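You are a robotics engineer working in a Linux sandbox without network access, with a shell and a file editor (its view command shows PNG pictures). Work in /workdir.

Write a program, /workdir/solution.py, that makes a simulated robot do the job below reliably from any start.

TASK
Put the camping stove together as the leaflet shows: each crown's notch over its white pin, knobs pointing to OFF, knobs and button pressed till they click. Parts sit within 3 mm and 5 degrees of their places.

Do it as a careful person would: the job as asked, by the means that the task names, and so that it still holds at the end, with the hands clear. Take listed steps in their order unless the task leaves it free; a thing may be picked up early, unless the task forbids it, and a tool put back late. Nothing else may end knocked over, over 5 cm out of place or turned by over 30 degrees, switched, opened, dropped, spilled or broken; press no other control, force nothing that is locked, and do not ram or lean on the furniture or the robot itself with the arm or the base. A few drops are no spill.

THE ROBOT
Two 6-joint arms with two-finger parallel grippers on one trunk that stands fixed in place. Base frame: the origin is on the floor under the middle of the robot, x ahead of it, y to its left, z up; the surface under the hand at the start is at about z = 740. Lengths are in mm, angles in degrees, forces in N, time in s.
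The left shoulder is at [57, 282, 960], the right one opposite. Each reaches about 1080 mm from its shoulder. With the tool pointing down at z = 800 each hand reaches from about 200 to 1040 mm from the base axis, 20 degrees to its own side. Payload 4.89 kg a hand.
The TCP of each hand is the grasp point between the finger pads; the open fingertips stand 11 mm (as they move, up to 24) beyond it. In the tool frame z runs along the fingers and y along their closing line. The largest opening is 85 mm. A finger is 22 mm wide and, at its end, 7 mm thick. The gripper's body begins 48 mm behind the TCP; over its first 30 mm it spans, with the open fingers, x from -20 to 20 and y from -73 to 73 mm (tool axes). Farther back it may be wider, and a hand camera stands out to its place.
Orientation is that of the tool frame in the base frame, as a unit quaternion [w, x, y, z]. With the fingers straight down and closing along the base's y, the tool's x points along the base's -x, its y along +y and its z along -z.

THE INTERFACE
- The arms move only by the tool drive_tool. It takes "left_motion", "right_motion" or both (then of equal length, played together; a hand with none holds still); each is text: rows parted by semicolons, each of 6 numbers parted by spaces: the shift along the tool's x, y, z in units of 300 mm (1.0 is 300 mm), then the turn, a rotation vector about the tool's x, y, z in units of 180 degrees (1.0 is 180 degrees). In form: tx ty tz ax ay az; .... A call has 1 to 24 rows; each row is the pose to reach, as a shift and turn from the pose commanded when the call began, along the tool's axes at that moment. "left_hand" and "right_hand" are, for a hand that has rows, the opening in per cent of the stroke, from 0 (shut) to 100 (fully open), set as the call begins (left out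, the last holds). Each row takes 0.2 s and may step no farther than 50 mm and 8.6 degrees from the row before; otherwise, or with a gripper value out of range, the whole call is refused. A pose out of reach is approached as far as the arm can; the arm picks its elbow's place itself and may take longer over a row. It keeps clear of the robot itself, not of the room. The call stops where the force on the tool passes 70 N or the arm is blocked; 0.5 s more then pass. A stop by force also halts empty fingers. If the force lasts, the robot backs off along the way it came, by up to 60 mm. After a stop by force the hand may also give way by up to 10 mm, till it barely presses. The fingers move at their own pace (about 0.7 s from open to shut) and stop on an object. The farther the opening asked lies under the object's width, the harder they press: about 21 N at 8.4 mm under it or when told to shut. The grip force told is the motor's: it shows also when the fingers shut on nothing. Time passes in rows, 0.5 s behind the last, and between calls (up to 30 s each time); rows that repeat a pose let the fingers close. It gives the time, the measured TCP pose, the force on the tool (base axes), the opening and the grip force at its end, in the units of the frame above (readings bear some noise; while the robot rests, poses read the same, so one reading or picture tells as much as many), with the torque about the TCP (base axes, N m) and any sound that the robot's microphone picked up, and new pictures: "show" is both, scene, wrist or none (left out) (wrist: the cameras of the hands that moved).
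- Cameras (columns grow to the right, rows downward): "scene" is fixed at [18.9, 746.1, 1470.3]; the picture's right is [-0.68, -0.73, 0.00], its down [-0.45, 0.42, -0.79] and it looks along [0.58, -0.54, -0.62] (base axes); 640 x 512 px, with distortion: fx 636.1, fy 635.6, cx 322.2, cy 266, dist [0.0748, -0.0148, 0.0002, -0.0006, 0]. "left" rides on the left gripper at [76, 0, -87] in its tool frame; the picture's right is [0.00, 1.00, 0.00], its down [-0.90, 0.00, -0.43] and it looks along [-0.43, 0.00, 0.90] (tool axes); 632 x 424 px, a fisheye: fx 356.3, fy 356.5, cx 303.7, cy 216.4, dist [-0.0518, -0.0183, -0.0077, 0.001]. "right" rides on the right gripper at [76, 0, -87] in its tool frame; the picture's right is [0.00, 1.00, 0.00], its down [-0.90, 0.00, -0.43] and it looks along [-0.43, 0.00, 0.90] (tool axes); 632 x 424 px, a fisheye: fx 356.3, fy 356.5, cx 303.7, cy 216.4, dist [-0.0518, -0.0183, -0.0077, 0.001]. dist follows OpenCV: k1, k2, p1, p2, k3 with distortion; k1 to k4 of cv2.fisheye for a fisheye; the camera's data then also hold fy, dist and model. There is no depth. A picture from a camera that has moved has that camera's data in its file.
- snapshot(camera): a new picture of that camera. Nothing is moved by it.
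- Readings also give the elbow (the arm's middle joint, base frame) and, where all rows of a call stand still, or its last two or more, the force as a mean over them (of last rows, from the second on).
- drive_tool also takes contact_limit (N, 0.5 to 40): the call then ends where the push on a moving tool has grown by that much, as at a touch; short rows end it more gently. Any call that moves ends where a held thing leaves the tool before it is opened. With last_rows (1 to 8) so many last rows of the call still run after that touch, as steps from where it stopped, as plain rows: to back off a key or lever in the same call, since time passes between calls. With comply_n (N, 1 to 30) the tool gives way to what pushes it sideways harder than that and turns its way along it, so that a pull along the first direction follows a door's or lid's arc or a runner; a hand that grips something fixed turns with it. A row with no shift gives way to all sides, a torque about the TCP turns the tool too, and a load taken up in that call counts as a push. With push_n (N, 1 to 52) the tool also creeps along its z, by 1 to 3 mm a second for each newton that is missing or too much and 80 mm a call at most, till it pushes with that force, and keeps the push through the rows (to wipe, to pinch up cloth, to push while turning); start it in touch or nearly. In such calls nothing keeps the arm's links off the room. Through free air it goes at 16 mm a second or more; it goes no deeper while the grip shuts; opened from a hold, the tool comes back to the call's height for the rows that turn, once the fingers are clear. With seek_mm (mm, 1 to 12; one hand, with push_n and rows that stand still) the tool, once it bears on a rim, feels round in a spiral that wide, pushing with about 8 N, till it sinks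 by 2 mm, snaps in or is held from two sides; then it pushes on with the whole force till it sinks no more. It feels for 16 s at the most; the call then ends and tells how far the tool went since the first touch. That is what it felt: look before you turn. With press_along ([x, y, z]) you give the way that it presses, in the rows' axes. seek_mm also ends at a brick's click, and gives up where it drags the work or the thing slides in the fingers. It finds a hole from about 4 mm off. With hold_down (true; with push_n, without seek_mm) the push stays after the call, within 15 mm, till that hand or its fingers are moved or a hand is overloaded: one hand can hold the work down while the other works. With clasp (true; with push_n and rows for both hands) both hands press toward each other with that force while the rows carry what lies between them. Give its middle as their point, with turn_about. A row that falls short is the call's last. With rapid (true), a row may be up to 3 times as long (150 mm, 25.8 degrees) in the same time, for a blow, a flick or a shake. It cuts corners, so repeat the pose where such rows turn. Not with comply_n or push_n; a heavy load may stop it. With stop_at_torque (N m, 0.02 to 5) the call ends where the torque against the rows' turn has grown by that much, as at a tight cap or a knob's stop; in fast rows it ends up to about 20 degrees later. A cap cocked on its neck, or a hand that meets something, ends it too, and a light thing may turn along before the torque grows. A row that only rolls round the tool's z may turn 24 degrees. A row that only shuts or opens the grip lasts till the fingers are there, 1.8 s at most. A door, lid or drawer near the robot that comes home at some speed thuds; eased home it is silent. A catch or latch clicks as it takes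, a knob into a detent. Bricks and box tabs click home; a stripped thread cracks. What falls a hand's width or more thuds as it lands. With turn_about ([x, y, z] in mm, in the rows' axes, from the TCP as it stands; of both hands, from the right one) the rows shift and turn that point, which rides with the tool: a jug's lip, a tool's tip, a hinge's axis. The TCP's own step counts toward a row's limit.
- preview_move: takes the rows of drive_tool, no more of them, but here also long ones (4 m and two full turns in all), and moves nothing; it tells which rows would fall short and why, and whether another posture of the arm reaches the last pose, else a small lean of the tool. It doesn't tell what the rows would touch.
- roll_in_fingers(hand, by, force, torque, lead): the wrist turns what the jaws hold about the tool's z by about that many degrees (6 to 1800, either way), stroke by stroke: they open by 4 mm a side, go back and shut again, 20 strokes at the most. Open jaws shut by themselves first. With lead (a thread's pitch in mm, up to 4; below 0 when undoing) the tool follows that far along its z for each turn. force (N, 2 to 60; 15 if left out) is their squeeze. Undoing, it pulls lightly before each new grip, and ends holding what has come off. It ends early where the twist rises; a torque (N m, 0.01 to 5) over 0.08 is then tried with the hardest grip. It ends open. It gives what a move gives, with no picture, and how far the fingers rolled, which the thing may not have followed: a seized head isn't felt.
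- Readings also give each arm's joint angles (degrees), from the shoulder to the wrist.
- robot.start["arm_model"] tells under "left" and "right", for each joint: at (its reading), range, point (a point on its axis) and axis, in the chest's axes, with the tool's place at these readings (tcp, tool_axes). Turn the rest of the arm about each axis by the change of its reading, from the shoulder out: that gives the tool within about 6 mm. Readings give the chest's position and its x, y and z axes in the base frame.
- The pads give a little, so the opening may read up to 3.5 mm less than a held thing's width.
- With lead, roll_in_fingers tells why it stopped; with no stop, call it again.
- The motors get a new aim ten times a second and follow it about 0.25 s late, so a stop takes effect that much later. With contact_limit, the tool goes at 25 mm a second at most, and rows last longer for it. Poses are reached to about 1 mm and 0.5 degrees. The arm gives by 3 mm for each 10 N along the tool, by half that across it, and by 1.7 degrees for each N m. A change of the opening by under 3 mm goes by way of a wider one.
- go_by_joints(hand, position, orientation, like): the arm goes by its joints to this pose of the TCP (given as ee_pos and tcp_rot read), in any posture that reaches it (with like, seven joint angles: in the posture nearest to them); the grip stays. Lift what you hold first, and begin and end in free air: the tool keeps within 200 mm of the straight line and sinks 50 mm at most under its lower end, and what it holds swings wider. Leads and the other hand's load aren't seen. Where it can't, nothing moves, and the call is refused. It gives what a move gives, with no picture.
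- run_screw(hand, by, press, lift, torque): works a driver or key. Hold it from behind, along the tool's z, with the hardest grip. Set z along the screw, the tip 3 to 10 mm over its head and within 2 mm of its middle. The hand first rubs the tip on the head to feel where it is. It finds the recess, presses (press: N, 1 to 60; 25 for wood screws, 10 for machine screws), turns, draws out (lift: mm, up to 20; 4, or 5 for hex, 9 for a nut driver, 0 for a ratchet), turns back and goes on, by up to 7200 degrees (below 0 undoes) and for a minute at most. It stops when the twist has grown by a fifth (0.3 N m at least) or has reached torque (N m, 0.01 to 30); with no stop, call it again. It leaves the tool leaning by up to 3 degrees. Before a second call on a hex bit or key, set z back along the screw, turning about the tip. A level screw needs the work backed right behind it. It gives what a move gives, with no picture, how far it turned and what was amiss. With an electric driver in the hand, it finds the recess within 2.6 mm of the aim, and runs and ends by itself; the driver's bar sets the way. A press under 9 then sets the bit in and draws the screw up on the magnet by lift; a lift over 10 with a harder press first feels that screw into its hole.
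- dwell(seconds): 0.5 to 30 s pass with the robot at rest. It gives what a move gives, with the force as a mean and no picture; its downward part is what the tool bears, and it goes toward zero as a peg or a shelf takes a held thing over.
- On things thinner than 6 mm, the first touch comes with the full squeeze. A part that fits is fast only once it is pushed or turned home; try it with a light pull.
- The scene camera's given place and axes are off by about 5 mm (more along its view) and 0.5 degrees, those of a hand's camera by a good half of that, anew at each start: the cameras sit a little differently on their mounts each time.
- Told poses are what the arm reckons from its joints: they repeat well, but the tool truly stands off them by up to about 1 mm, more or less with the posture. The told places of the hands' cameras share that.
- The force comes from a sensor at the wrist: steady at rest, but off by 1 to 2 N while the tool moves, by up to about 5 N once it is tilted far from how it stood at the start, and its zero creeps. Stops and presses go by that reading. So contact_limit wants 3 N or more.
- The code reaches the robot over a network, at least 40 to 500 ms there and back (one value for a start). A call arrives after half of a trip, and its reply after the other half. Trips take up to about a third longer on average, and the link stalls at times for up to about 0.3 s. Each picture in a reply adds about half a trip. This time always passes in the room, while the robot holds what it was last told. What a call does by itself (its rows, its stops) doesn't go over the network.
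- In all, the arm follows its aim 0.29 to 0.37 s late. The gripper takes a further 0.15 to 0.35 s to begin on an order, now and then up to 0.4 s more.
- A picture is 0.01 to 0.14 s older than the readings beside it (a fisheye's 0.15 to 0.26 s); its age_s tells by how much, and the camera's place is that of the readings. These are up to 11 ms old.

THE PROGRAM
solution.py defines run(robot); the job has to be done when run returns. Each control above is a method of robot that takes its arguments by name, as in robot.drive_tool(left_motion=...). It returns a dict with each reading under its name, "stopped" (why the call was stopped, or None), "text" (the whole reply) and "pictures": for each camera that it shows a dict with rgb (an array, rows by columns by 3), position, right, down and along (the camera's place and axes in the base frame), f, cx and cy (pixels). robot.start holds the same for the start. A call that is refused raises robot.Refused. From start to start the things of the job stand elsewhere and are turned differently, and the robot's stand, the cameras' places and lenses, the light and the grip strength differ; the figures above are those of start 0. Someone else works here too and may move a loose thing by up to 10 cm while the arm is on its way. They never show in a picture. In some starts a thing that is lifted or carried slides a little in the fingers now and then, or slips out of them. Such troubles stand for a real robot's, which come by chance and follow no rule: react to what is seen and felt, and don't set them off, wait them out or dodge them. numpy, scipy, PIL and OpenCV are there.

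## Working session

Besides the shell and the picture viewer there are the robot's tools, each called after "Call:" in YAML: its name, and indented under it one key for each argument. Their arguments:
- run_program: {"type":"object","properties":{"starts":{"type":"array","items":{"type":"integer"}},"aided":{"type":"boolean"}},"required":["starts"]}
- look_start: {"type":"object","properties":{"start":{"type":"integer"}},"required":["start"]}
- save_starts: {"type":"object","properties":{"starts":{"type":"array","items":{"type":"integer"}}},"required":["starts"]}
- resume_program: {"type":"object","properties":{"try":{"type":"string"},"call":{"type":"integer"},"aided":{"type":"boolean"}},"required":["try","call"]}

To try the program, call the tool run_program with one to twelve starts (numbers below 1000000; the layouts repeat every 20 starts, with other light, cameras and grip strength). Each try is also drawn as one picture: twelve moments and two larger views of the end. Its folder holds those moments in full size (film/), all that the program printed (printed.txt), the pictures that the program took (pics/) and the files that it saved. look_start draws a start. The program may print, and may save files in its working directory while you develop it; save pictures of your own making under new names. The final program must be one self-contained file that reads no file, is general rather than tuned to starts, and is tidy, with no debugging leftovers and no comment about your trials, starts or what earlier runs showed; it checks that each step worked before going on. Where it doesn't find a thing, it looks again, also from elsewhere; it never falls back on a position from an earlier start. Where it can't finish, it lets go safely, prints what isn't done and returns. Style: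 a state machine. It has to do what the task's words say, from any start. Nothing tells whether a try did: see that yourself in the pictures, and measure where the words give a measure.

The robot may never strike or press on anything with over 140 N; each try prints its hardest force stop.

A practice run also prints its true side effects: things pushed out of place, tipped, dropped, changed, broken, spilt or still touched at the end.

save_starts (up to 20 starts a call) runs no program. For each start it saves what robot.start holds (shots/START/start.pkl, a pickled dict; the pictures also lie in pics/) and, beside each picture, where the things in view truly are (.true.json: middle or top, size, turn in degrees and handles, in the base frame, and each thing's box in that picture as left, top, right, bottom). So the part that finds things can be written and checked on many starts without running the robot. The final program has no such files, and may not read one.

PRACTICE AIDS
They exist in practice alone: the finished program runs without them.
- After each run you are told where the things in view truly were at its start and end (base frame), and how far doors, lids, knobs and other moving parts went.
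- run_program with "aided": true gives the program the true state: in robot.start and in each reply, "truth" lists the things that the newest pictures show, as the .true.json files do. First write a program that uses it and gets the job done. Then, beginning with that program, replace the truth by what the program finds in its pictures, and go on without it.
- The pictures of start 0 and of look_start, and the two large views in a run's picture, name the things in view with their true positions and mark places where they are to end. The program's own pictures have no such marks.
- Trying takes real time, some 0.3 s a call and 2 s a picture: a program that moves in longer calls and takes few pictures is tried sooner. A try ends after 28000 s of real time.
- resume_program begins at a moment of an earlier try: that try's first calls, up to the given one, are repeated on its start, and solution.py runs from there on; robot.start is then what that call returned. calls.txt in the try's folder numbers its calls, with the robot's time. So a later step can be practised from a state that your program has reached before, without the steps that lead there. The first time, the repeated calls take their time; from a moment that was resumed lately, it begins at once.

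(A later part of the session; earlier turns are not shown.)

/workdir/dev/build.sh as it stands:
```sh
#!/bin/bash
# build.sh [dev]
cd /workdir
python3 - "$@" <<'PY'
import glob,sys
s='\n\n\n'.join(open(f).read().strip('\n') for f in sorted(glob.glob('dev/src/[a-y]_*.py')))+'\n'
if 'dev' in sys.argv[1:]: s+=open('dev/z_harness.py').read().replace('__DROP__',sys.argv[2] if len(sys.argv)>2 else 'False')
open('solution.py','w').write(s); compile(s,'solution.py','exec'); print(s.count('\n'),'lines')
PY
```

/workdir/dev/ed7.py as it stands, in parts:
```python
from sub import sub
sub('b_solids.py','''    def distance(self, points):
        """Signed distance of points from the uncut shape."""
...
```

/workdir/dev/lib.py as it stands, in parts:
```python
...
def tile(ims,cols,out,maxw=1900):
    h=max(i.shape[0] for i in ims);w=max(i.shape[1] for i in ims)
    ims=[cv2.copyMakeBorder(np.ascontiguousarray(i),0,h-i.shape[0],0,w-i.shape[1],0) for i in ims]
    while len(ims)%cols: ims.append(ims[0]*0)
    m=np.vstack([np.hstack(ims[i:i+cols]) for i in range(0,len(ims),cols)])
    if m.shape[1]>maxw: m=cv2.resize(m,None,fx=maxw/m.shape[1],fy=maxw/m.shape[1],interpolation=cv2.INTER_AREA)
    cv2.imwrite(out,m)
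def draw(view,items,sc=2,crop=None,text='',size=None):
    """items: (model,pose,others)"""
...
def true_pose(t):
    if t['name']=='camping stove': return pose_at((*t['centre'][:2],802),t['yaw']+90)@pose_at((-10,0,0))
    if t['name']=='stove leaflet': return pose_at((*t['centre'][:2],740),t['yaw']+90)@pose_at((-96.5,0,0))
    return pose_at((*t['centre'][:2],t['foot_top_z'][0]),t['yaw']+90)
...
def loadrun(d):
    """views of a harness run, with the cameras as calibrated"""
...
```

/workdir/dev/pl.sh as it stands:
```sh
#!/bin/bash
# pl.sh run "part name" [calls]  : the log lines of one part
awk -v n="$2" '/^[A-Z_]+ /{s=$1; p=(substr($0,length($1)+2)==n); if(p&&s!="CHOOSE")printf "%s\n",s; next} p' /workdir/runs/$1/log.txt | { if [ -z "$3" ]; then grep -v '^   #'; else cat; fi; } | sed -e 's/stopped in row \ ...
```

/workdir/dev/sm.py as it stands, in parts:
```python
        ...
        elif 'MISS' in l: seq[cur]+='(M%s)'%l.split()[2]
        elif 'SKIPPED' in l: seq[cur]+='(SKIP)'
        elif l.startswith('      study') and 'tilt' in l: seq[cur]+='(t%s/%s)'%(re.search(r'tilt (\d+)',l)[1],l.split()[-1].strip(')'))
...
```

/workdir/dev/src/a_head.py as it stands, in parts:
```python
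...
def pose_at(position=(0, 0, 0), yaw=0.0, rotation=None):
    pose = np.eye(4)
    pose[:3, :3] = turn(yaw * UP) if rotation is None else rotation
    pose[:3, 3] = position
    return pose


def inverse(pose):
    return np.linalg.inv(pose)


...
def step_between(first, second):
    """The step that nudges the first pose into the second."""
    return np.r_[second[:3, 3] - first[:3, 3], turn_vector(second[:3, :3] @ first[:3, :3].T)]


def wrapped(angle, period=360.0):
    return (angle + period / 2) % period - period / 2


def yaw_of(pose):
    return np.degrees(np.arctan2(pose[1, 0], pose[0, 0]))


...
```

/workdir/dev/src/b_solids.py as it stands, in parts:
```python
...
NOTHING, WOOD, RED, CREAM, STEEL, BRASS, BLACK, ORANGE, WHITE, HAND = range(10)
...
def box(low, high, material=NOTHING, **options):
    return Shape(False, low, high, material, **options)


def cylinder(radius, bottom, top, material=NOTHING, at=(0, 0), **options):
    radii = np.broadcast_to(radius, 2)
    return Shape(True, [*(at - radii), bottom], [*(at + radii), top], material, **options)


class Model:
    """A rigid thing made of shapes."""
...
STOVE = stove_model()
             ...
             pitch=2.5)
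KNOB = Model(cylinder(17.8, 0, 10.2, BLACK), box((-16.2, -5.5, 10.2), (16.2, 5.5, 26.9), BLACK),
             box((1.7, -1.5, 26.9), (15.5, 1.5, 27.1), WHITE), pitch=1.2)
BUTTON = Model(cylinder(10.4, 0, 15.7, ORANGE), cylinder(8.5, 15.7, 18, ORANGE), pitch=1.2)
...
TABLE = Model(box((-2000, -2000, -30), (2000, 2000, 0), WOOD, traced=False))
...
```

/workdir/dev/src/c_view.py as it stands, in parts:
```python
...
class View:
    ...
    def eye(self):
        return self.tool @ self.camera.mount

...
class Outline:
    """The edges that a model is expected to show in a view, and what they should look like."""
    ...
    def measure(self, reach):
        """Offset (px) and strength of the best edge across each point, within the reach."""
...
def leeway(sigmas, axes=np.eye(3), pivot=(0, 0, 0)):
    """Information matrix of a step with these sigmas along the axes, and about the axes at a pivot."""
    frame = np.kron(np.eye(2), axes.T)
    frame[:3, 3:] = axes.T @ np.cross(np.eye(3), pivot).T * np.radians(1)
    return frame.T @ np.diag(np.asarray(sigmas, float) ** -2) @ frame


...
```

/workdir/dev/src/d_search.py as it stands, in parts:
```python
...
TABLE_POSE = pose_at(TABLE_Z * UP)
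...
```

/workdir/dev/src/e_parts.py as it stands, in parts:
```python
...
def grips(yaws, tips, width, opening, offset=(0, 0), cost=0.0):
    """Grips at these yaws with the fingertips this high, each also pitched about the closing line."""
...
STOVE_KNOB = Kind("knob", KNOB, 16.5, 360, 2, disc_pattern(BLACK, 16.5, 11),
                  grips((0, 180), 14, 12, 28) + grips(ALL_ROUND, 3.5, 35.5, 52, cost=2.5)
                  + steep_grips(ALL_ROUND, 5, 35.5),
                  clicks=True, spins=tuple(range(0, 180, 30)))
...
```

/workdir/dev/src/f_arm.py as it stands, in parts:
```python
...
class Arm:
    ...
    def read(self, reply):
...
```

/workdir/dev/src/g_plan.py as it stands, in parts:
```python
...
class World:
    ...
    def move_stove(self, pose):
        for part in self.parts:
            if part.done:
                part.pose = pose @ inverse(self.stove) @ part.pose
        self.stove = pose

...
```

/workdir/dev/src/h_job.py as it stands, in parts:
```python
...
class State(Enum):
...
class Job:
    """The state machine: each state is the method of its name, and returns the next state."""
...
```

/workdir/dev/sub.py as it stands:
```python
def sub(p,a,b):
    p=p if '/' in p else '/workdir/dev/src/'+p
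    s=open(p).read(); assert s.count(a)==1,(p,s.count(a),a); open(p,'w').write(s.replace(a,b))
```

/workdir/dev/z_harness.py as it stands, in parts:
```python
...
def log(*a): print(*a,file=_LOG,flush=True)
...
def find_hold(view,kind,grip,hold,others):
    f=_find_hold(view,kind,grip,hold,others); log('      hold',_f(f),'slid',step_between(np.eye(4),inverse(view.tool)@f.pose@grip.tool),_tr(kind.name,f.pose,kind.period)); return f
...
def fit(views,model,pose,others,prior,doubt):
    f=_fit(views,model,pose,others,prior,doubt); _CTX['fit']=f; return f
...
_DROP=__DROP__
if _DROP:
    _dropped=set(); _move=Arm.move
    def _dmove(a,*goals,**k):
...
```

Call:
run_program:
  starts: [43,3,5,9,12,17]
  aided: true

```text
start 43: the program ran to its end; ended at 598 s after 200 calls; force stops 0; side effects: none; picture: runs/017_start43/film.png
truly, at the start (base frame, mm): camping stove middle [595.0, -20.0, 782.0], turned -90.0 degrees; drip dish middle [806.0, 409.0, 748.0], turned 86.0 degrees; pan support middle [605.0, 421.0, 765.0], turned -178.0 degrees; large burner crown middle [404.0, 181.0, 750.0], turned -56.0 degrees; large burner cover middle [629.0, -261.0, 747.0], turned 88.0 degrees; drip dish middle [879.0, -421.0, 748.0], turned 75.0 degrees; pan support middle [611.0, -427.0, 765.0], turned 146.0 degrees; small burner crown middle [371.0, -152.0, 750.0], turned 115.0 degrees; small burner cover middle [498.0, 257.0, 747.0], turned 90.0 degrees; stove knob middle [704.0, 213.0, 753.0], turned -116.0 degrees; stove knob middle [888.0, -255.0, 753.0], turned 108.0 degrees; igniter button middle [833.0, -212.0, 749.0], turned 117.0 degrees; stove leaflet middle [860.0, 72.0, 873.0], turned -90.0 degrees
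truly, at the end (base frame, mm): camping stove middle [595.0, -20.0, 782.0], turned -90.0 degrees; drip dish middle [621.0, 74.0, 810.0], turned 56.0 degrees; pan support middle [621.0, 74.0, 827.0], turned 90.0 degrees; large burner crown middle [621.0, 75.0, 817.0], turned -90.0 degrees; large burner cover middle [621.0, 75.0, 829.0], turned 118.0 degrees; drip dish middle [620.0, -116.0, 810.0], turned 104.0 degrees; pan support middle [620.0, -115.0, 827.0], turned 180.0 degrees; small burner crown middle [620.0, -115.0, 817.0], turned -91.0 degrees; small burner cover middle [619.0, -115.0, 829.0], turned 60.0 degrees; stove knob middle [499.0, -115.0, 817.0], turned -87.0 degrees; stove knob middle [501.0, 75.0, 817.0], turned -90.0 degrees; igniter button middle [500.0, -20.0, 813.0], turned 115.0 degrees; sprouting dome middle [518.0, 560.0, 758.0], turned 90.0 degrees; sprouting dome middle [593.0, 560.0, 758.0], turned 90.0 degrees; sprouting dome middle [593.0, 635.0, 758.0], turned 90.0 degrees; lamp post middle [708.0, 595.0, 831.0], turned -90.0 degrees
The stove is put together.
calls 200 {'search': 1, 'study': 0, 'approach': 11, 'grasp': 11, 'align': 11, 'set_down': 0}

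start 3: the program ran to its end; ended at 581 s after 182 calls; force stops 0; side effects: none; picture: runs/017_start3/film.png
truly, at the start (base frame, mm): camping stove middle [595.0, -20.0, 782.0], turned -90.0 degrees; drip dish middle [806.0, 409.0, 748.0], turned 86.0 degrees; pan support middle [605.0, 421.0, 765.0], turned -178.0 degrees; large burner crown middle [403.0, 181.0, 750.0], turned -56.0 degrees; large burner cover middle [629.0, -260.0, 747.0], turned 88.0 degrees; drip dish middle [879.0, -421.0, 748.0], turned 75.0 degrees; pan support middle [611.0, -427.0, 765.0], turned 146.0 degrees; small burner crown middle [371.0, -151.0, 750.0], turned 115.0 degrees; small burner cover middle [498.0, 257.0, 747.0], turned 90.0 degrees; stove knob middle [704.0, 213.0, 753.0], turned -116.0 degrees; stove knob middle [888.0, -255.0, 753.0], turned 108.0 degrees; igniter button middle [833.0, -211.0, 749.0], turned 117.0 degrees; stove leaflet middle [860.0, 72.0, 873.0], turned -90.0 degrees
truly, at the end (base frame, mm): camping stove middle [595.0, -20.0, 782.0], turned -90.0 degrees; drip dish middle [621.0, 74.0, 810.0], turned 56.0 degrees; pan support middle [621.0, 74.0, 827.0], turned 90.0 degrees; large burner crown middle [620.0, 75.0, 817.0], turned -90.0 degrees; large burner cover middle [620.0, 76.0, 829.0], turned 117.0 degrees; drip dish middle [619.0, -116.0, 810.0], turned 105.0 degrees; pan support middle [619.0, -116.0, 827.0], turned 180.0 degrees; small burner crown middle [619.0, -115.0, 817.0], turned -90.0 degrees; small burner cover middle [620.0, -115.0, 829.0], turned 60.0 degrees; stove knob middle [501.0, 76.0, 817.0], turned -87.0 degrees; stove knob middle [499.0, -114.0, 817.0], turned -90.0 degrees; igniter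 button middle [500.0, -19.0, 813.0], turned 116.0 degrees; sprouting dome middle [518.0, 560.0, 758.0], turned 90.0 degrees; sprouting dome middle [593.0, 560.0, 758.0], turned 90.0 degrees; sprouting dome middle [593.0, 635.0, 758.0], turned 90.0 degrees; lamp post middle [708.0, 595.0, 831.0], turned -90.0 degrees
The stove is put together.
calls 182 {'search': 0, 'study': 0, 'approach': 11, 'grasp': 11, 'align': 11, 'set_down': 0}

start 5: the program ran to its end; ended at 586 s after 179 calls; force stops 0; side effects: none; picture: runs/017_start5/film.png
truly, at the start (base frame, mm): camping stove middle [732.0, 130.0, 782.0], turned -90.0 degrees; drip dish middle [933.0, 512.0, 748.0], turned 108.0 degrees; pan support middle [594.0, 545.0, 765.0], turned 155.0 degrees; large burner crown middle [516.0, 236.0, 750.0], turned -77.0 degrees; large burner cover middle [977.0, -168.0, 747.0], turned -17.0 degrees; drip dish middle [812.0, -310.0, 748.0], turned -170.0 degrees; pan support middle [664.0, -262.0, 765.0], turned 92.0 degrees; small burner crown middle [454.0, -142.0, 750.0], turned -173.0 degrees; small burner cover middle [751.0, 373.0, 747.0], turned -135.0 degrees; stove knob middle [793.0, 450.0, 753.0], turned -32.0 degrees; stove knob middle [542.0, -77.0, 753.0], turned -20.0 degrees; igniter button middle [935.0, -90.0, 749.0], turned 108.0 degrees; sprouting dome middle [693.0, 710.0, 758.0], turned 90.0 degrees; lamp post middle [808.0, 745.0, 831.0], turned -90.0 degrees
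truly, at the end (base frame, mm): camping stove middle [732.0, 130.0, 782.0], turned -90.0 degrees; drip dish middle [757.0, 225.0, 810.0], turned 93.0 degrees; pan support middle [758.0, 224.0, 827.0], turned 90.0 degrees; large burner crown middle [757.0, 225.0, 817.0], turned -90.0 degrees; large burner cover middle [758.0, 225.0, 829.0], turned 13.0 degrees; drip dish middle [757.0, 35.0, 810.0], turned -140.0 degrees; pan support middle [757.0, 34.0, 827.0], turned 89.0 degrees; small burner crown middle [756.0, 35.0, 817.0], turned -91.0 degrees; small burner cover middle [757.0, 35.0, 829.0], turned -106.0 degrees; stove knob middle [637.0, 225.0, 817.0], turned -90.0 degrees; stove knob middle [637.0, 35.0, 817.0], turned -90.0 degrees; igniter button middle [637.0, 130.0, 813.0], turned 119.0 degrees; sprouting dome middle [618.0, 710.0, 758.0], turned 90.0 degrees
The stove is put together.
calls 179 {'search': 0, 'study': 0, 'approach': 11, 'grasp': 11, 'align': 11, 'set_down': 0}

start 9: the program ran to its end; ended at 580 s after 182 calls; force stops 0; side effects: none; picture: runs/017_start9/film.png
truly, at the start (base frame, mm): camping stove middle [778.0, 80.0, 782.0], turned -90.0 degrees; drip dish middle [970.0, 510.0, 748.0], turned -34.0 degrees; pan support middle [690.0, 480.0, 765.0], turned 66.0 degrees; large burner crown middle [552.0, 236.0, 750.0], turned 65.0 degrees; large burner cover middle [843.0, -206.0, 747.0], turned 85.0 degrees; drip dish middle [1002.0, -316.0, 748.0], turned -161.0 degrees; pan support middle [750.0, -359.0, 765.0], turned 167.0 degrees; small burner crown middle [558.0, -15.0, 750.0], turned 168.0 degrees; small burner cover middle [663.0, 342.0, 747.0], turned 107.0 degrees; stove knob middle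 [855.0, 331.0, 753.0], turned 166.0 degrees; stove knob middle [914.0, -188.0, 753.0], turned 52.0 degrees; igniter button middle [865.0, -350.0, 749.0], turned -29.0 degrees
truly, at the end (base frame, mm): camping stove middle [778.0, 80.0, 782.0], turned -90.0 degrees; drip dish middle [803.0, 175.0, 810.0], turned -63.0 degrees; pan support middle [803.0, 175.0, 827.0], turned 0.0 degrees; large burner crown middle [803.0, 175.0, 817.0], turned -89.0 degrees; large burner cover middle [802.0, 175.0, 829.0], turned 115.0 degrees; drip dish middle [803.0, -15.0, 810.0], turned -102.0 degrees; pan support middle [804.0, -15.0, 827.0], turned -180.0 degrees; small burner crown middle [803.0, -16.0, 817.0], turned -90.0 degrees; small burner cover middle [803.0, -15.0, 829.0], turned 63.0 degrees; stove knob middle [683.0, 175.0, 817.0], turned -90.0 degrees; stove knob middle [683.0, -15.0, 817.0], turned -89.0 degrees; igniter button middle [683.0, 80.0, 813.0], turned 0.0 degrees; sprouting dome middle [668.0, 660.0, 758.0], turned 90.0 degrees
The stove is put together.
calls 182 {'search': 0, 'study': 0, 'approach': 11, 'grasp': 11, 'align': 11, 'set_down': 0}

start 12: the program ran to its end; ended at 585 s after 185 calls; force stops 0; side effects: none; picture: runs/017_start12/film.png
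truly, at the start (base frame, mm): camping stove middle [686.0, 165.0, 782.0], turned -91.0 degrees; drip dish middle [727.0, 616.0, 748.0], turned 91.0 degrees; pan support middle [437.0, 590.0, 765.0], turned 38.0 degrees; large burner crown middle [450.0, 382.0, 750.0], turned 10.0 degrees; large burner cover middle [619.0, -147.0, 747.0], turned -40.0 degrees; drip dish middle [745.0, -184.0, 748.0], turned 106.0 degrees; pan support middle [408.0, -140.0, 765.0], turned -75.0 degrees; small burner crown middle [434.0, 64.0, 750.0], turned -84.0 degrees; small burner cover middle [658.0, 468.0, 747.0], turned 55.0 degrees; stove knob middle [840.0, 464.0, 753.0], turned -106.0 degrees; stove knob middle [942.0, -140.0, 753.0], turned 172.0 degrees; igniter button middle [580.0, -257.0, 749.0], turned -76.0 degrees; sprouting dome middle [643.0, 760.0, 758.0], turned 90.0 degrees; lamp post middle [758.0, 795.0, 831.0], turned -90.0 degrees; sprouting dome middle [568.0, 760.0, 758.0], turned 90.0 degrees; post block middle [758.0, 795.0, 758.0], turned -90.0 degrees
truly, at the end (base frame, mm): camping stove middle [685.0, 165.0, 782.0], turned -91.0 degrees; drip dish middle [712.0, 260.0, 810.0], turned 59.0 degrees; pan support middle [712.0, 259.0, 827.0], turned -1.0 degrees; large burner crown middle [712.0, 260.0, 817.0], turned -90.0 degrees; large burner cover middle [712.0, 260.0, 829.0], turned -10.0 degrees; drip dish middle [709.0, 70.0, 810.0], turned 120.0 degrees; pan support middle [710.0, 70.0, 827.0], turned -90.0 degrees; small burner crown middle [710.0, 69.0, 817.0], turned -92.0 degrees; small burner cover middle [709.0, 69.0, 829.0], turned 25.0 degrees; stove knob middle [592.0, 261.0, 817.0], turned -90.0 degrees; stove knob middle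 [589.0, 72.0, 817.0], turned -91.0 degrees; igniter button middle [590.0, 166.0, 813.0], turned -48.0 degrees
The stove is put together.
calls 185 {'search': 0, 'study': 0, 'approach': 11, 'grasp': 11, 'align': 11, 'set_down': 0}

start 17: the program ran to its end; ended at 700 s after 200 calls; force stops 0; side effects: none; picture: runs/017_start17/film.png
truly, at the start (base frame, mm): camping stove middle [576.0, 113.0, 782.0], turned 98.0 degrees; drip dish middle [970.0, 536.0, 748.0], turned 155.0 degrees; pan support middle [653.0, 554.0, 765.0], turned 97.0 degrees; large burner crown middle [468.0, 384.0, 750.0], turned -116.0 degrees; large burner cover middle [798.0, -163.0, 747.0], turned 104.0 degrees; drip dish middle [779.0, -286.0, 748.0], turned -113.0 degrees; pan support middle [592.0, -275.0, 765.0], turned 90.0 degrees; small burner crown middle [813.0, 25.0, 750.0], turned 156.0 degrees; small burner cover middle [601.0, 416.0, 747.0], turned 150.0 degrees; stove knob middle [807.0, 397.0, 753.0], turned -130.0 degrees; stove knob middle [930.0, -163.0, 753.0], turned -17.0 degrees; igniter button middle [620.0, -130.0, 749.0], turned 91.0 degrees; sprouting dome middle [618.0, 710.0, 758.0], turned 90.0 degrees
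truly, at the end (base frame, mm): camping stove middle [576.0, 113.0, 782.0], turned 98.0 degrees; drip dish middle [537.0, 203.0, 810.0], turned 136.0 degrees; pan support middle [538.0, 203.0, 827.0], turned 8.0 degrees; large burner crown middle [566.0, 15.0, 817.0], turned 98.0 degrees; large burner cover middle [565.0, 15.0, 829.0], turned 128.0 degrees; drip dish middle [565.0, 15.0, 810.0], turned -91.0 degrees; pan support middle [566.0, 15.0, 827.0], turned 98.0 degrees; small burner crown middle [538.0, 203.0, 817.0], turned 99.0 degrees; small burner cover middle [538.0, 203.0, 829.0], turned 128.0 degrees; stove knob middle [656.0, 221.0, 817.0], turned 99.0 degrees; stove knob middle [684.0, 33.0, 817.0], turned 98.0 degrees; igniter button middle [670.0, 127.0, 813.0], turned 69.0 degrees; sprouting dome middle [618.0, 710.0, 758.0], turned 90.0 degrees
The stove is put together.
calls 200 {'search': 1, 'study': 1, 'approach': 12, 'grasp': 12, 'align': 11, 'set_down': 0}
```

```bash
cd /workdir/dev; python3 sm.py '017*'; bash pl.sh 017_start43 "right knob" c; bash pl.sh 017_start3 "left knob"; bash pl.sh 017_start3 "right knob"
```

```text
017_start12 
017_start17 right pan support: agc(STOP#121)(LOST)?y(t0/0)agclsrk
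017_start3 
017_start43 right knob: ?agclsprk
017_start5 
017_start9 
SEARCH  #145 t429 r rows 24 [ 401.8 -512. 1075.7] F [-0.3 0. -0.1] op 25.9 
 #146 t430 r rows 3 [ 399.9 -540.2 1079.7] F [ 0.2 -0.7 -0.6] op 25.9 
 #147 t435 l rows 15 {'left_hand': 100.0, 'show': 'wrist'} [ 419.8 130.1 1080. ] F [-0.4 -0.7 -0.4] op 84.8 
 #148 t438 l rows 12 {'left_hand': 100.0, 'show': 'wrist'} [ 719.6 130.5 1079.5] F [-0. -0.4 -0.4] op 84.8 
 #149 t441 l rows 13 {'left_hand': 100.0, 'show': 'wrist'} [ 719.1 450.2 1079.6] F [-0.5 0.1 -0.7] op 84.8 
 #150 t444 l rows 12 {'left_hand': 100.0, 'show': 'wrist'} [ 420.3 450.1 1079.5] F [-1. -0.7 -0.4] op 84.8 
 #151 t447 l rows 10 [ 399.7 540.2 1079.9] F [-0.5 -0.4 -0.5] op 84.8 
 #152 t452 r rows 15 {'right_hand': 100.0, 'show': 'wrist'} [ 422.1 -129.8 1080. ] F [-0. 0. -0.4] op 85.1 
 #153 t455 r rows 12 {'right_hand': 100.0, 'show': 'wrist'} [ 720. -131.5 1080.3] F [ 0.3 -0.4 -0.3] op 85.1 
 #154 t458 r rows 13 {'right_hand': 100.0, 'show': 'wrist'} [ 720.6 -450.7 1080.7] F [ 0. -0.8 -0.3] op 85.1 
 #155 t462 r rows 12 {'right_hand': 100.0, 'show': 'wrist'} [ 420.8 -449.9 1079.5] F [-0.3 -0.3 -0.5] op 85.1 
 examine igniter button [ 832.1 -210.8 740. ] sup 0.93 q 0.84 n 132 
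 examine knob [719.4 733.4 740.1] sup 0.35 q 0.24 n 121 
 examine knob [704.2 212.6 739.6] sup 0.90 q 0.71 n 421 
 examine knob [1006.6 659.8 740. ] sup 0.70 q 0.25 n 19 
 examine knob [500.3 74.5 802.5] sup 1.00 q 0.48 n 45 
 cpu 9
 plan left pitch 0 w 35.5 seating True cost 4.6 lean 0 slant 0 [704.2 212.6 739.6]
APPROACH  #156 t473 r rows 10 [ 399.2 -539.6 1080.2] F [ 0.4 -0.6 -0.1] op 85.1 
 #157 t478 l rows 18 {'left_hand': 61, 'show': 'wrist'} [704.4 211.5 827.5] F [-0.2 -1.1 -0.9] op 52.0 
 examine knob [704.7 212.2 739.5] sup 0.74 q 0.55 n 131 err[ 0.7 -0.8 -0.5] yaw -1.4 tilt 0.1/0
GRASP  #158 t480 l rows 1 [704.3 212.4 811.4] F [-0.4 -1.2 -0.5] op 52.0 
 #159 t483 l rows 14 {'contact_limit': 5.0} [705. 212.8 766.2] F [-0.1 -0.5 -0.4] op 52.0 
 #160 t485 l rows 5 {'left_hand': 0.0} [705. 212.8 766.3] F [-0.2 -0.6 -0.2] op 35.5 
CARRY  #161 t487 l rows 4 [705. 212.7 826.7] F [-0.2 -0.5 -0.4] op 35.5 
 #162 t491 l rows 20 {'show': 'wrist'} [ 499.2 -115.7 890.4] F [-0.5 -0.8 -0.3] op 35.5 
ALIGN  hold sup 0.88 q 0.84 n 116 slid [-2.1 0.3 1.7 0.6 3.3 2.4] err[ 0.3 -0.2 -2. ] yaw -2.9 tilt 3.5/0
 stove_in sup 0.78 q 0.00 n 1076 [-0.3 0.3 0.6 0.1 0. 0.1] err[-0.4 -0.3 0.8] yaw -0.4 tilt 0.1/0
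 #163 t495 l rows 6 {'show': 'wrist'} [ 497.5 -112.7 858.7] F [ 0.2 -0.6 -0. ] op 35.5 
 hold sup 0.88 q 0.85 n 117 slid [-3. 0.3 2.7 0.9 5. 3.1] err[ 1.2 -1.5 -1.5] yaw -3.8 tilt 1.7/3
 stove_in sup 0.79 q 0.00 n 768 [-0.3 0.2 0.3 0. -0. 0.1] err[-0.4 -0.4 0.5] yaw -0.4 tilt 0.0/0
SEAT  #164 t498 l rows 3 [ 497.3 -112.3 856.5] F [ 0.2 -0.1 0.8] op 35.5 
 #165 t501 l rows 14 {'contact_limit': 5.0} [ 497.7 -113.2 834.5] F [ 0.3 -2. 0. ] op 35.5 ['touch@14
 #166 t502 l rows 3 [ 497.6 -113.1 834.9] F [ 1.5 -3.3 0. ] op 35.5 
PRESS  #167 t504 l rows 5 [ 497.6 -113.2 833.9] F [ 1.1 -3.4 1.4] op 35.5 
 #168 t506 l rows 5 [ 497.7 -113. 832. ] F [ 1.3 -3.7 2.3] op 35.5 
 #169 t507 l rows 5 [ 497.6 -113.2 830.3] F [ 0.9 -3.2 2.4] op 35.5 ['heard: snap']
 #170 t509 l rows 5 [ 497.6 -113.2 830.3] F [ 0.6 -2.6 5.7] op 35.5 
 #171 t511 l rows 5 [ 497.6 -113.1 830.3] F [-0.1 -1.4 9.8] op 35.5 
RELEASE  left -3.3 [-0.3 -1.3 9. ]
 #172 t512 l rows 2 [ 497.7 -113.1 830.3] F [ 1.7 -2. 3.8] op 35.5 
 #173 t514 l rows 5 {'left_hand': 58} [ 497.8 -113.2 830.3] F [ 0.1 -0.5 0.1] op 49.6 
 #174 t516 l rows 7 {'show': 'wrist'} [ 496.8 -111.9 888.3] F [ 0. -0.2 -0.2] op 49.6 
CHECK  stove_in sup 0.80 q 0.00 n 1119 [-0.3 0.3 0.8 0.1 -0. 0. ] err[-0.4 -0.3 1. ] yaw -0.5 tilt 0.1/0
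 inspect right knob 1 sup 0.86 q 0.82 n 154 [ 0.1 -0. -0.2 -0.1 -0.2 3. ] err[0.2 0.1 0. ] yaw -0.5 tilt 0.2/0
 plan right pitch 0 w 21 seating True cost 0.4 lean 0 slant 0 [ 832.1 -210.8 740. ]

APPROACH  examine knob [704.2 212.9 740.2] sup 0.72 q 0.60 n 128 err[ 0.2 -0.1 0.2] yaw -1.3 tilt 0.1/0
GRASP CARRY ALIGN  hold sup 0.86 q 0.81 n 112 slid [-1.4 0.4 1. 0.8 2.5 1.8] err[-0.6 -0.3 -0.8] yaw -2.3 tilt 2.6/0
 stove_in sup 0.85 q 0.00 n 795 [-0.3 -0.2 -0.2 0. 0. 0. ] err[-0.6 -0.4 0.2] yaw -0.4 tilt 0.0/0
 hold sup 0.87 q 0.83 n 113 slid [-1.7 0.5 1.3 1.2 3. 2.4] err[ 0.3 -0.3 -0.7] yaw -3.1 tilt 0.6/2
 stove_in sup 0.85 q 0.00 n 669 [-0. 0.1 -0.1 0. 0. 0.1] err[-0.3 -0.1 0.2] yaw -0.4 tilt 0.0/0
 cpu 3
SEAT PRESS RELEASE  left -2.0 [-0.9 0.7 7.7]
CHECK  stove_in sup 0.88 q 0.00 n 912 [-0.5 -0.2 0. -0. 0. 0. ] err[-0.8 -0.3 0.4] yaw -0.5 tilt 0.0/0
 inspect left knob 1 sup 0.87 q 0.79 n 155 [ 0.1 -0. -0.1 -0.3 -0.3 2.2] err[-0.4 -0.5 0.2] yaw -1.2 tilt 0.4/0
 plan right pitch 0 w 12 seating True cost 1.4 lean 0 slant 0 [ 887.8 -255.2 740.7]

APPROACH  examine knob [ 888.6 -254.3 740.2] sup 0.90 q 0.84 n 160 err[0.6 0.7 0.2] yaw -0.8 tilt 0.0/0
GRASP CARRY ALIGN  hold sup 1.00 q 0.92 n 120 slid [0.1 0.2 0.3 0.2 0.4 0.1] err[0.6 0.5 0.1] yaw -0.6 tilt 0.7/0
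 stove_in sup 0.89 q 0.00 n 1651 [ 0.6 0.3 0.6 -0. -0.1 0. ] err[0.3 0.1 0.9] yaw -0.4 tilt 0.1/0
 hold sup 0.98 q 0.89 n 118 slid [-0. 0.2 0.6 0.2 0.4 0.2] err[-0.4 -0.3 -1. ] yaw -0.6 tilt 0.3/0
 stove_in sup 0.88 q 0.00 n 1241 [ 0.4 0.1 0.3 0. -0.1 0. ] err[ 0.1 -0.1 0.6] yaw -0.4 tilt 0.1/0
SEAT PRESS RELEASE  left -1.0 [-2.2 -0.9 7.8]
CHECK  stove_in sup 0.89 q 0.00 n 1633 [ 0.3 0.3 0.3 -0.1 -0. 0. ] err[0. 0.2 0.7] yaw -0.4 tilt 0.1/0
 inspect right knob 1 sup 0.93 q 0.87 n 165 [-0.2 0.2 -0.4 0. 0.7 -0.3] err[-0.2 -0.3 -0.1] yaw -0.7 tilt 0.6/0
 plan right pitch 0 w 21 seating True cost 0.4 lean 0 slant 0 [ 832.5 -212.2 740.3]
```

```bash
cd /workdir/dev; cat lib.py; cat u16.py; cat sub.py
```

```text
import glob,pickle,json,sys,time
for _f in sorted(glob.glob('/workdir/dev/src/[a-y]_*.py')):
    exec(compile(open(_f).read(),_f,'exec'),globals())
np.set_printoptions(precision=2,suppress=True,linewidth=200)
def qpose(p,q): return pose_at(p,rotation=Rotation.from_quat([q[1],q[2],q[3],q[0]]).as_matrix())
def tile(ims,cols,out,maxw=1900):
    h=max(i.shape[0] for i in ims);w=max(i.shape[1] for i in ims)
    ims=[cv2.copyMakeBorder(np.ascontiguousarray(i),0,h-i.shape[0],0,w-i.shape[1],0) for i in ims]
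    while len(ims)%cols: ims.append(ims[0]*0)
    m=np.vstack([np.hstack(ims[i:i+cols]) for i in range(0,len(ims),cols)])
    if m.shape[1]>maxw: m=cv2.resize(m,None,fx=maxw/m.shape[1],fy=maxw/m.shape[1],interpolation=cv2.INTER_AREA)
    cv2.imwrite(out,m)
def draw(view,items,sc=2,crop=None,text='',size=None):
    """items: (model,pose,others)"""
    im=cv2.resize(np.clip(view.rgb[...,::-1]*(150/np.percentile(view.rgb,80)),0,255).astype(np.uint8),None,fx=sc,fy=sc,interpolation=cv2.INTER_CUBIC)
    px=[]
    for model,pose,others in items:
        o=Outline(view,model,pose,([] if model is view.hand[0] else [view.hand])+others)
        if not len(o): continue
        off,st=o.measure(1.5); px.append(o.pixels)
        for u,a,b in zip((o.pixels+.5)*sc-.5,off,st):
            cv2.circle(im,tuple(np.round(u).astype(int)),1,(0,255,0) if b>.05 and abs(a)<1 else (255,0,255),-1)
    if crop is not None and px:
        p=px[0]; lo=np.maximum(p.min(0)-crop,0).astype(int)*sc; hi=(p.max(0)+crop).astype(int)*sc
        im=im[lo[1]:hi[1],lo[0]:hi[0]]
    im=np.ascontiguousarray(im[::-1,::-1])
    if size: k=size/max(im.shape[:2]); im=cv2.resize(im,None,fx=k,fy=k,interpolation=cv2.INTER_AREA)
    cv2.putText(im,text,(3,13),0,.45,(0,255,255),1)
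    return im
def rundir(start):
    return sorted(glob.glob(f'/workdir/runs/*_start{start}'))[-1]
def load(start,d=None):
    S=pickle.load(open((d or rundir(start))+'/shots.pkl','rb'))
    cams={'left':Camera(),'right':Camera()}
    V=[]
    for p in S:
        v=View(p,cams[p['side']],qpose(p['tcp'],p['quat']),p['opening']); v.p=p; V.append(v)
    return V,cams
def sdir(start): return f'/workdir/runs/{"007" if start<30 else "008"}_start{start}'
def truths(V):
    seen={}
    for v in V:
        for t in v.p['truth'] or []: seen[(t['name'],round(t['centre'][0]/30),round(t['centre'][1]/30))]=t
    out=[]
    for t in seen.values():
        if not any(o['name']==t['name'] and np.linalg.norm(np.subtract(o['centre'],t['centre']))<5 for o in out): out.append(t)
    return out
def raw(v): return np.ascontiguousarray(v.p['rgb'][::-1,::-1,::-1])
NAMES={'drip dish':'drip dish','pan support':'pan support','large burner crown':'large crown','small burner crown':'small crown','large burner cover':'large cover','small burner cover':'small cover','stove knob':'knob','igniter button':'igniter button'}
def true_pose(t):
    if t['name']=='camping stove': return pose_at((*t['centre'][:2],802),t['yaw']+90)@pose_at((-10,0,0))
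    if t['name']=='stove leaflet': return pose_at((*t['centre'][:2],740),t['yaw']+90)@pose_at((-96.5,0,0))
    return pose_at((*t['centre'][:2],t['foot_top_z'][0]),t['yaw']+90)
def err(P,Q,period=360):
    d=step_between(Q,P); return '(%.1f %.1f %.1f y%.0f)'%(*d[:3],wrapped(yaw_of(P)-yaw_of(Q),period) if period else 0)

def loadrun(d):
    """views of a harness run, with the cameras as calibrated"""
    shots,states=pickle.load(open(d+'/meta.pkl','rb'))
    cams={k:Camera(m,w) for k,(m,w) in zip(('left','right'),states[-1][2]['cams'])}
    V=[]
    files={k:sorted(glob.glob(d+'/pics/*_%s.png'%k),key=lambda f:int(f.split('/')[-1].split('_')[0])) for k in cams}
    for p in shots:
        p['file']=files[p['side']].pop(0); p['rgb']=cv2.imread(p['file'])[...,::-1]
        v=View(p,cams[p['side']],qpose(p['tcp'],p['quat']),p['opening']); v.p=p; V.append(v)
        v.st=[s for s in states if s[0]<p['call'] or s is states[0]][-1][2]
    return V,cams,states
KIND={k.name:k for _,k,_ in LEAFLET_STEPS}; PKIND={n:k for n,k,_ in LEAFLET_STEPS}
def tposes(v,name): return [true_pose(t) for t in v.p['truth'] if NAMES.get(t['name'],t['name'])==name]
def tscene(v,skip=None):
    out=[]
    for t in v.p['truth']:
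        n=NAMES.get(t['name'],t['name']); P=true_pose(t)
        m=STOVE if n=='camping stove' else KIND[n].model if n in KIND else None
        if m is not None and not (skip is not None and m is skip[0] and np.allclose(P,skip[1])): out.append((m,P))
    return out+[(TABLE,TABLE_POSE)]
from lib import *
# u16.py RUN part state nth count : pictures of a state
V,cams,S=loadrun('/workdir/runs/'+sys.argv[1]); ims=[]
for spec in sys.argv[2:]:
    part,state,first,count=spec.split(':')
    sel=[v for v in V if v.p['state']==state and v.st['part']==part][int(first):int(first)+int(count)]
    ims+=[(255*(raw(v)/255)**.75).astype(np.uint8) for v in sel]
tile(ims,3,'/workdir/dev/m.png',1600)
def sub(p,a,b):
    p=p if '/' in p else '/workdir/dev/src/'+p
    s=open(p).read(); assert s.count(a)==1,(p,s.count(a),a); open(p,'w').write(s.replace(a,b))
```

```bash
cd /workdir/dev; cat > w1.py <<'E'
from lib import *
ims=[]
for run,part in (('017_start43','right knob'),('017_start3','left knob'),('017_start3','right knob')):
    V,cams,S=loadrun('/workdir/runs/'+run)
    sel=[v for v in V if v.p['state'] in('carry','align') and v.st['part']==part]
    v=sel[0]; st=v.st
    hold=[s[2]['hold'] for s in S if s[1]=='carry' and s[2]['part']==part][0]
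    holdf=[s[2]['hold'] for s in S if s[1]=='seat' and s[2]['part']==part][0]
    for h in (hold,holdf):
        ims.append(draw(v,[(KNOB,v.tool@h,[(STOVE,st['stove']),(TABLE,TABLE_POSE)])],sc=5,crop=20,size=520))
tile(ims,2,'m.png',1400)
E
OMP_NUM_THREADS=1 python3 w1.py
```

```text
(no output)
```

View /workdir/dev/m.png

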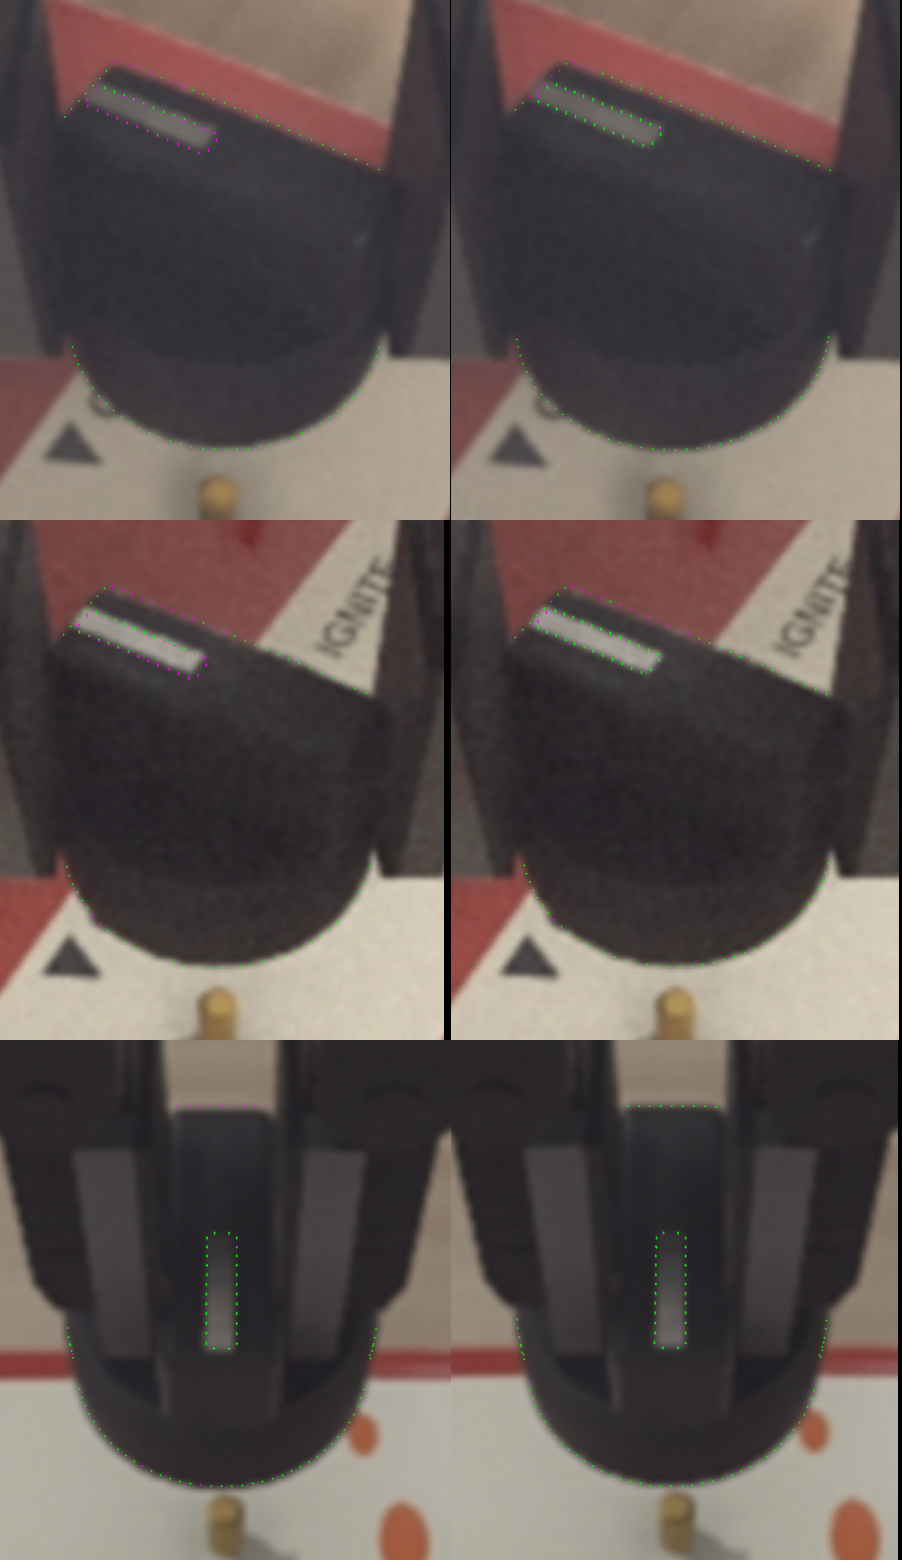

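```bash
cd /workdir/dev; cat > w2.py <<'E'
from lib import *
import os
def km(p):
    r,hb,L,W,H,x0,x1,w,zs=p
    return Model(cylinder(r,0,hb,BLACK),box((-L,-W,hb),(L,W,H),BLACK),box((x0,-w,H),(x1,w,zs),WHITE),pitch=1.2)
D=[]
for d in sorted(glob.glob('/workdir/runs/017*')):
    V,cams,S=loadrun(d)
    for v in V:
        part=v.st['part']
        if not part or 'knob' not in part or v.p['state'] not in('approach','carry','release'): continue
        T=[t for t in v.p['truth'] if t['name']=='stove knob']
        if not T: continue
        t=min(T,key=lambda t:np.linalg.norm(t['centre']-v.tool[:3,3]))
        if v.p['state']=='carry':
            pose=v.tool@[s[2]['hold'] for s in S if s[1]=='carry' and s[2]['part']==part][0]
            pr=leeway((1,1,.5,.5,.5,2))
        else: pose=true_pose(t); pr=leeway((2,2,.5,.1,.1,2))
        v.p=dict(state=v.p['state']); 
        D.append((v,pose,pr,[(STOVE,v.st['stove']),(TABLE,TABLE_POSE)],t))
    del V
print(len(D))
def cost(p,show=False):
    m=km(p); c=0
    for v,pose,pr,oth,t in D:
        f=fit([v],m,pose,oth,pr,1.5); o=Outline(v,m,f.pose,[v.hand]+oth)
        off,st=o.measure(1.5); w=np.clip((st-.03)/.12,0,1)
        s=step_between(pose,f.pose)
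        c+=(w*np.minimum(off**2,1)).sum()/w.sum()+0.01*s@pr@s
        if show: print(v.p['state'],'%.0f'%v.hand[0].shapes[3].pose[1,3],s,'yaw err %.1f'%wrapped(yaw_of(f.pose)-t['yaw']-90),'%.2f'%f.support)
    return c/len(D)
p=np.array([17.8,10.2,16.2,5.5,26.9,1.7,15.5,1.5,27.1]); best=cost(p); print(best)
dirs=list(np.eye(9))+[np.array([0,0,0,0,1,0,0,0,1.]),np.array([0,0,0,0,0,1,1,0,1.]),np.array([0,0,0,0,0,-1,-1,0,1.]),np.array([0,0,1,1,-1,0,0,0,0.])]
for step in (.4,.2):
    for d in dirs:
        for sg in (1,-1):
            moved=False
            while True:
                q=p+sg*step*d
                if q[8]<q[4]+.05: break
                c=cost(q)
                if c<best-2e-4: p,best,moved=q,c,True
                else: break
            if moved: break
    print(step,p,best,flush=True)
cost(p,True)
E
OMP_NUM_THREADS=1 timeout 570 python3 w2.py; grep -h -A12 '"stove knob"' /workdir/start0/pics/000_scene.true.json 2>/dev/null | head -30
```

```text
36
0.17612084452439375
0.4 [17.8  9.8 15.8  5.9 26.9  1.7 15.5  1.5 27.1] 0.15898386028042044
0.2 [17.8  9.8 15.8  5.7 27.3  1.7 15.7  1.5 27.5] 0.15245010765251657
approach 14 [ 0.47 -0.48 -0.04  0.    0.    0.2 ] yaw err 0.2 0.93
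carry 6 [ 0.22  0.15  0.06 -0.04  0.02 -0.31] yaw err -0.5 0.94
release 13 [ 0.29  0.33 -0.13 -0.   -0.    0.16] yaw err 0.2 0.97
approach 14 [-0.02 -0.07 -0.14 -0.01 -0.   -0.05] yaw err -0.0 0.76
carry 6 [ 0.27  0.15  0.03  0.03 -0.03 -0.19] yaw err 0.2 0.92
release 13 [ 0.43 -0.53 -0.13 -0.   -0.    0.4 ] yaw err 0.4 0.97
approach 14 [-0.27  0.11 -0.14 -0.    0.    0.32] yaw err 0.3 0.97
carry 6 [-0.2   0.09  0.14  0.28  0.01  0.75] yaw err 1.1 0.93
release 13 [-0.16 -0.08  0.2  -0.    0.    0.23] yaw err 0.2 0.98
approach 14 [-0.43 -0.32 -0.01  0.    0.   -0.41] yaw err -0.4 0.95
carry 6 [-0.11  0.05 -0.3  -0.07 -0.13 -0.15] yaw err -0.8 0.98
release 13 [ 0.14 -0.58 -0.07 -0.01 -0.01 -0.33] yaw err -0.3 0.94
approach 26 [ 0.19 -0.18 -0.03  0.   -0.   -0.47] yaw err -0.5 0.69
carry 18 [ 0.13 -0.01  0.21  0.06  0.2   0.37] yaw err -0.1 0.80
release 25 [-0.99 -0.68  0.08 -0.01 -0.    0.06] yaw err 0.1 0.82
approach 14 [ 0.7   0.71  0.11 -0.01 -0.   -0.68] yaw err -0.7 0.94
carry 6 [ 0.32 -0.1  -0.2   0.07 -0.1  -0.34] yaw err -0.8 1.00
release 13 [ 0.17 -0.08  0.08  0.01  0.01 -0.31] yaw err -0.3 0.97
approach 14 [ 0.18 -0.09  0.1  -0.01 -0.   -0.85] yaw err -0.8 0.98
carry 6 [-0.11  0.05  0.18 -0.02  0.06 -0.63] yaw err -1.1 0.97
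release 13 [-0.4   0.59  0.35 -0.01  0.   -0.18] yaw err -0.2 0.99
approach 26 [ 0.7  -0.59 -0.11  0.   -0.   -0.47] yaw err -0.5 0.73
carry 18 [ 0.1  -0.17 -0.03  0.04  0.01  0.01] yaw err -0.6 0.78
release 25 [-0.01  0.14  0.12 -0.01  0.    0.7 ] yaw err 0.7 0.85
approach 14 [-0.43 -0.53 -0.13  0.    0.    0.33] yaw err 0.3 0.98
carry 6 [-0.04  0.05 -0.13 -0.03 -0.04  0.06] yaw err 0.1 0.95
release 13 [ 0.4  -0.33 -0.03 -0.01  0.   -0.06] yaw err -0.1 0.86
approach 14 [ 0.75 -0.49 -0.01 -0.   -0.    0.17] yaw err 0.2 0.99
carry 6 [ 0.23  0.3   0.07 -0.08  0.01 -0.24] yaw err -0.3 0.92
release 13 [ 0.44 -0.28  0.01 -0.01 -0.    0.86] yaw err 0.9 0.97
approach 14 [ 0.22 -0.27  0.13  0.   -0.    0.44] yaw err 0.4 0.75
carry 6 [-0.16 -0.06 -0.12 -0.11 -0.09  0.37] yaw err 0.5 0.95
release 13 [ 0.89 -0.17 -0.11 -0.01 -0.01  0.71] yaw err 0.7 0.92
approach 14 [-0.13  1.04  0.03 -0.   -0.    0.31] yaw err 0.3 0.96
carry 6 [-0.43  0.08 -0.04  0.05 -0.02 -0.76] yaw err -1.0 0.89
release 13 [ 0.13  0.43  0.04 -0.01  0.    0.38] yaw err 0.4 0.96
```

```bash
cd /workdir/dev; python3 - <<'E'
from sub import sub
sub('b_solids.py','''KNOB = Model(cylinder(17.8, 0, 10.2, BLACK), box((-16.2, -5.5, 10.2), (16.2, 5.5, 26.9), BLACK),
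             box((1.7, -1.5, 26.9), (15.5, 1.5, 27.1), WHITE), pitch=1.2)''','''KNOB = Model(cylinder(17.8, 0, 9.8, BLACK), box((-15.8, -5.7, 9.8), (15.8, 5.7, 27.3), BLACK),
             box((1.7, -1.5, 27.3), (15.7, 1.5, 27.5), WHITE), pitch=1.2)''')
E
cat > w3.py <<'E'
from lib import *
for d in sorted(glob.glob('/workdir/runs/017*')):
    V,cams,S=loadrun(d)
    for v in V:
        part=v.st['part']
        if not part or 'knob' not in part or v.p['state'] not in('carry',): continue
        t=min([t for t in v.p['truth'] if t['name']=='stove knob'],key=lambda t:np.linalg.norm(t['centre']-v.tool[:3,3]))
        st=[s[2] for s in S if s[1]=='carry' and s[2]['part']==part][0]
        g=STOVE_KNOB.grips[st['plan'][1]]
        f=find_hold(v,STOVE_KNOB,g,st['hold'],[(STOVE,v.st['stove']),(TABLE,TABLE_POSE)])
        print(d[-8:],g.width,'%.2f'%f.quality,step_between(np.eye(4),inverse(v.tool)@f.pose@g.tool),'yaw err %.1f'%wrapped(yaw_of(f.pose)-t['yaw']-90))
E
OMP_NUM_THREADS=1 python3 w3.py
```

```text
_start12 12 0.88 [-0.74  0.18 -0.05  0.05  0.94  0.42] yaw err -0.6
_start12 12 0.81 [ 0.33  0.1  -1.37 -0.11 -0.07  0.04] yaw err 0.3
_start17 12 0.87 [-0.55  0.3  -0.43  0.73  0.9   0.  ] yaw err 0.4
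_start17 12 0.93 [-0.16  0.16  0.83  0.14  0.08 -0.08] yaw err -0.5
7_start3 35.5 0.75 [-0.61  0.41  0.29  0.73  0.96  0.62] yaw err -1.1
7_start3 12 0.93 [0.03 0.18 0.37 0.15 0.37 0.23] yaw err -0.7
_start43 12 0.91 [ 0.19  0.07 -0.47  0.17 -0.31  0.31] yaw err -0.8
_start43 35.5 0.79 [-1.    0.34  0.97  0.81  1.1   2.17] yaw err -2.7
7_start5 12 0.87 [-0.38  0.13  0.82  0.11  0.25  0.05] yaw err -0.0
7_start5 12 0.90 [-1.23  0.45 -0.06  0.3   1.84  0.48] yaw err -0.6
7_start9 12 0.90 [ 0.27  0.12  0.41  0.3  -0.41 -0.03] yaw err 0.1
7_start9 12 0.88 [-1.22  0.06  0.6   0.    2.56  0.88] yaw err -1.1
```

```bash
cd /workdir/dev; python3 - <<'E'
s=open('z_harness.py').read()
s=s.replace('''if _DROP:
    _dropped''','''if isinstance(_DROP,dict):
    _F={k:list(v) for k,v in _DROP.items()}; _DROP=False
    def _take(s,*names):
        q=_F.get(s.part.name) or ['']
        if q[0] in names: log('      FAULT',q[0]); return q.pop(0)
    _seat,_carry,_press=Job.seat,Job.carry,Job.press
    def _fseat(s):
        f=_take(s,'yaw','offset','far')
        if f:
            s.goal=s.goal@(pose_at(yaw=9) if f=='yaw' else pose_at((2.5,2.5,0) if f=='offset' else (5,5,0)))
        return _seat(s)
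    def _fcarry(s):
        if s.plan.seating and _take(s,'stove'): s.world.move_stove(s.world.stove@pose_at((-40,45,0),12))
        return _carry(s)
    def _fpress(s): return State.RELEASE if _take(s,'noclick') else _press(s)
    Job.seat,Job.carry,Job.press=_fseat,_fcarry,_fpress
if _DROP:
    _dropped''')
open('z_harness.py','w').write(s)
s=open('sm.py').read()
s=s.replace("        elif 'SKIPPED'","        elif 'FAULT' in l: seq[cur]+='[%s]'%l.split()[1]\n        elif 'SKIPPED'")
open('sm.py','w').write(s)
E
cd ..; bash dev/build.sh dev "{'left drip dish':['stove'],'right drip dish':['far'],'large crown':['yaw'],'small crown':['far'],'large cover':['far'],'small cover':['stove'],'left pan support':['yaw'],'right pan support':['far'],'left knob':['yaw','noclick'],'right knob':['offset','offset'],'igniter button':['stove','noclick']}"
```

```text
2073 lines
```

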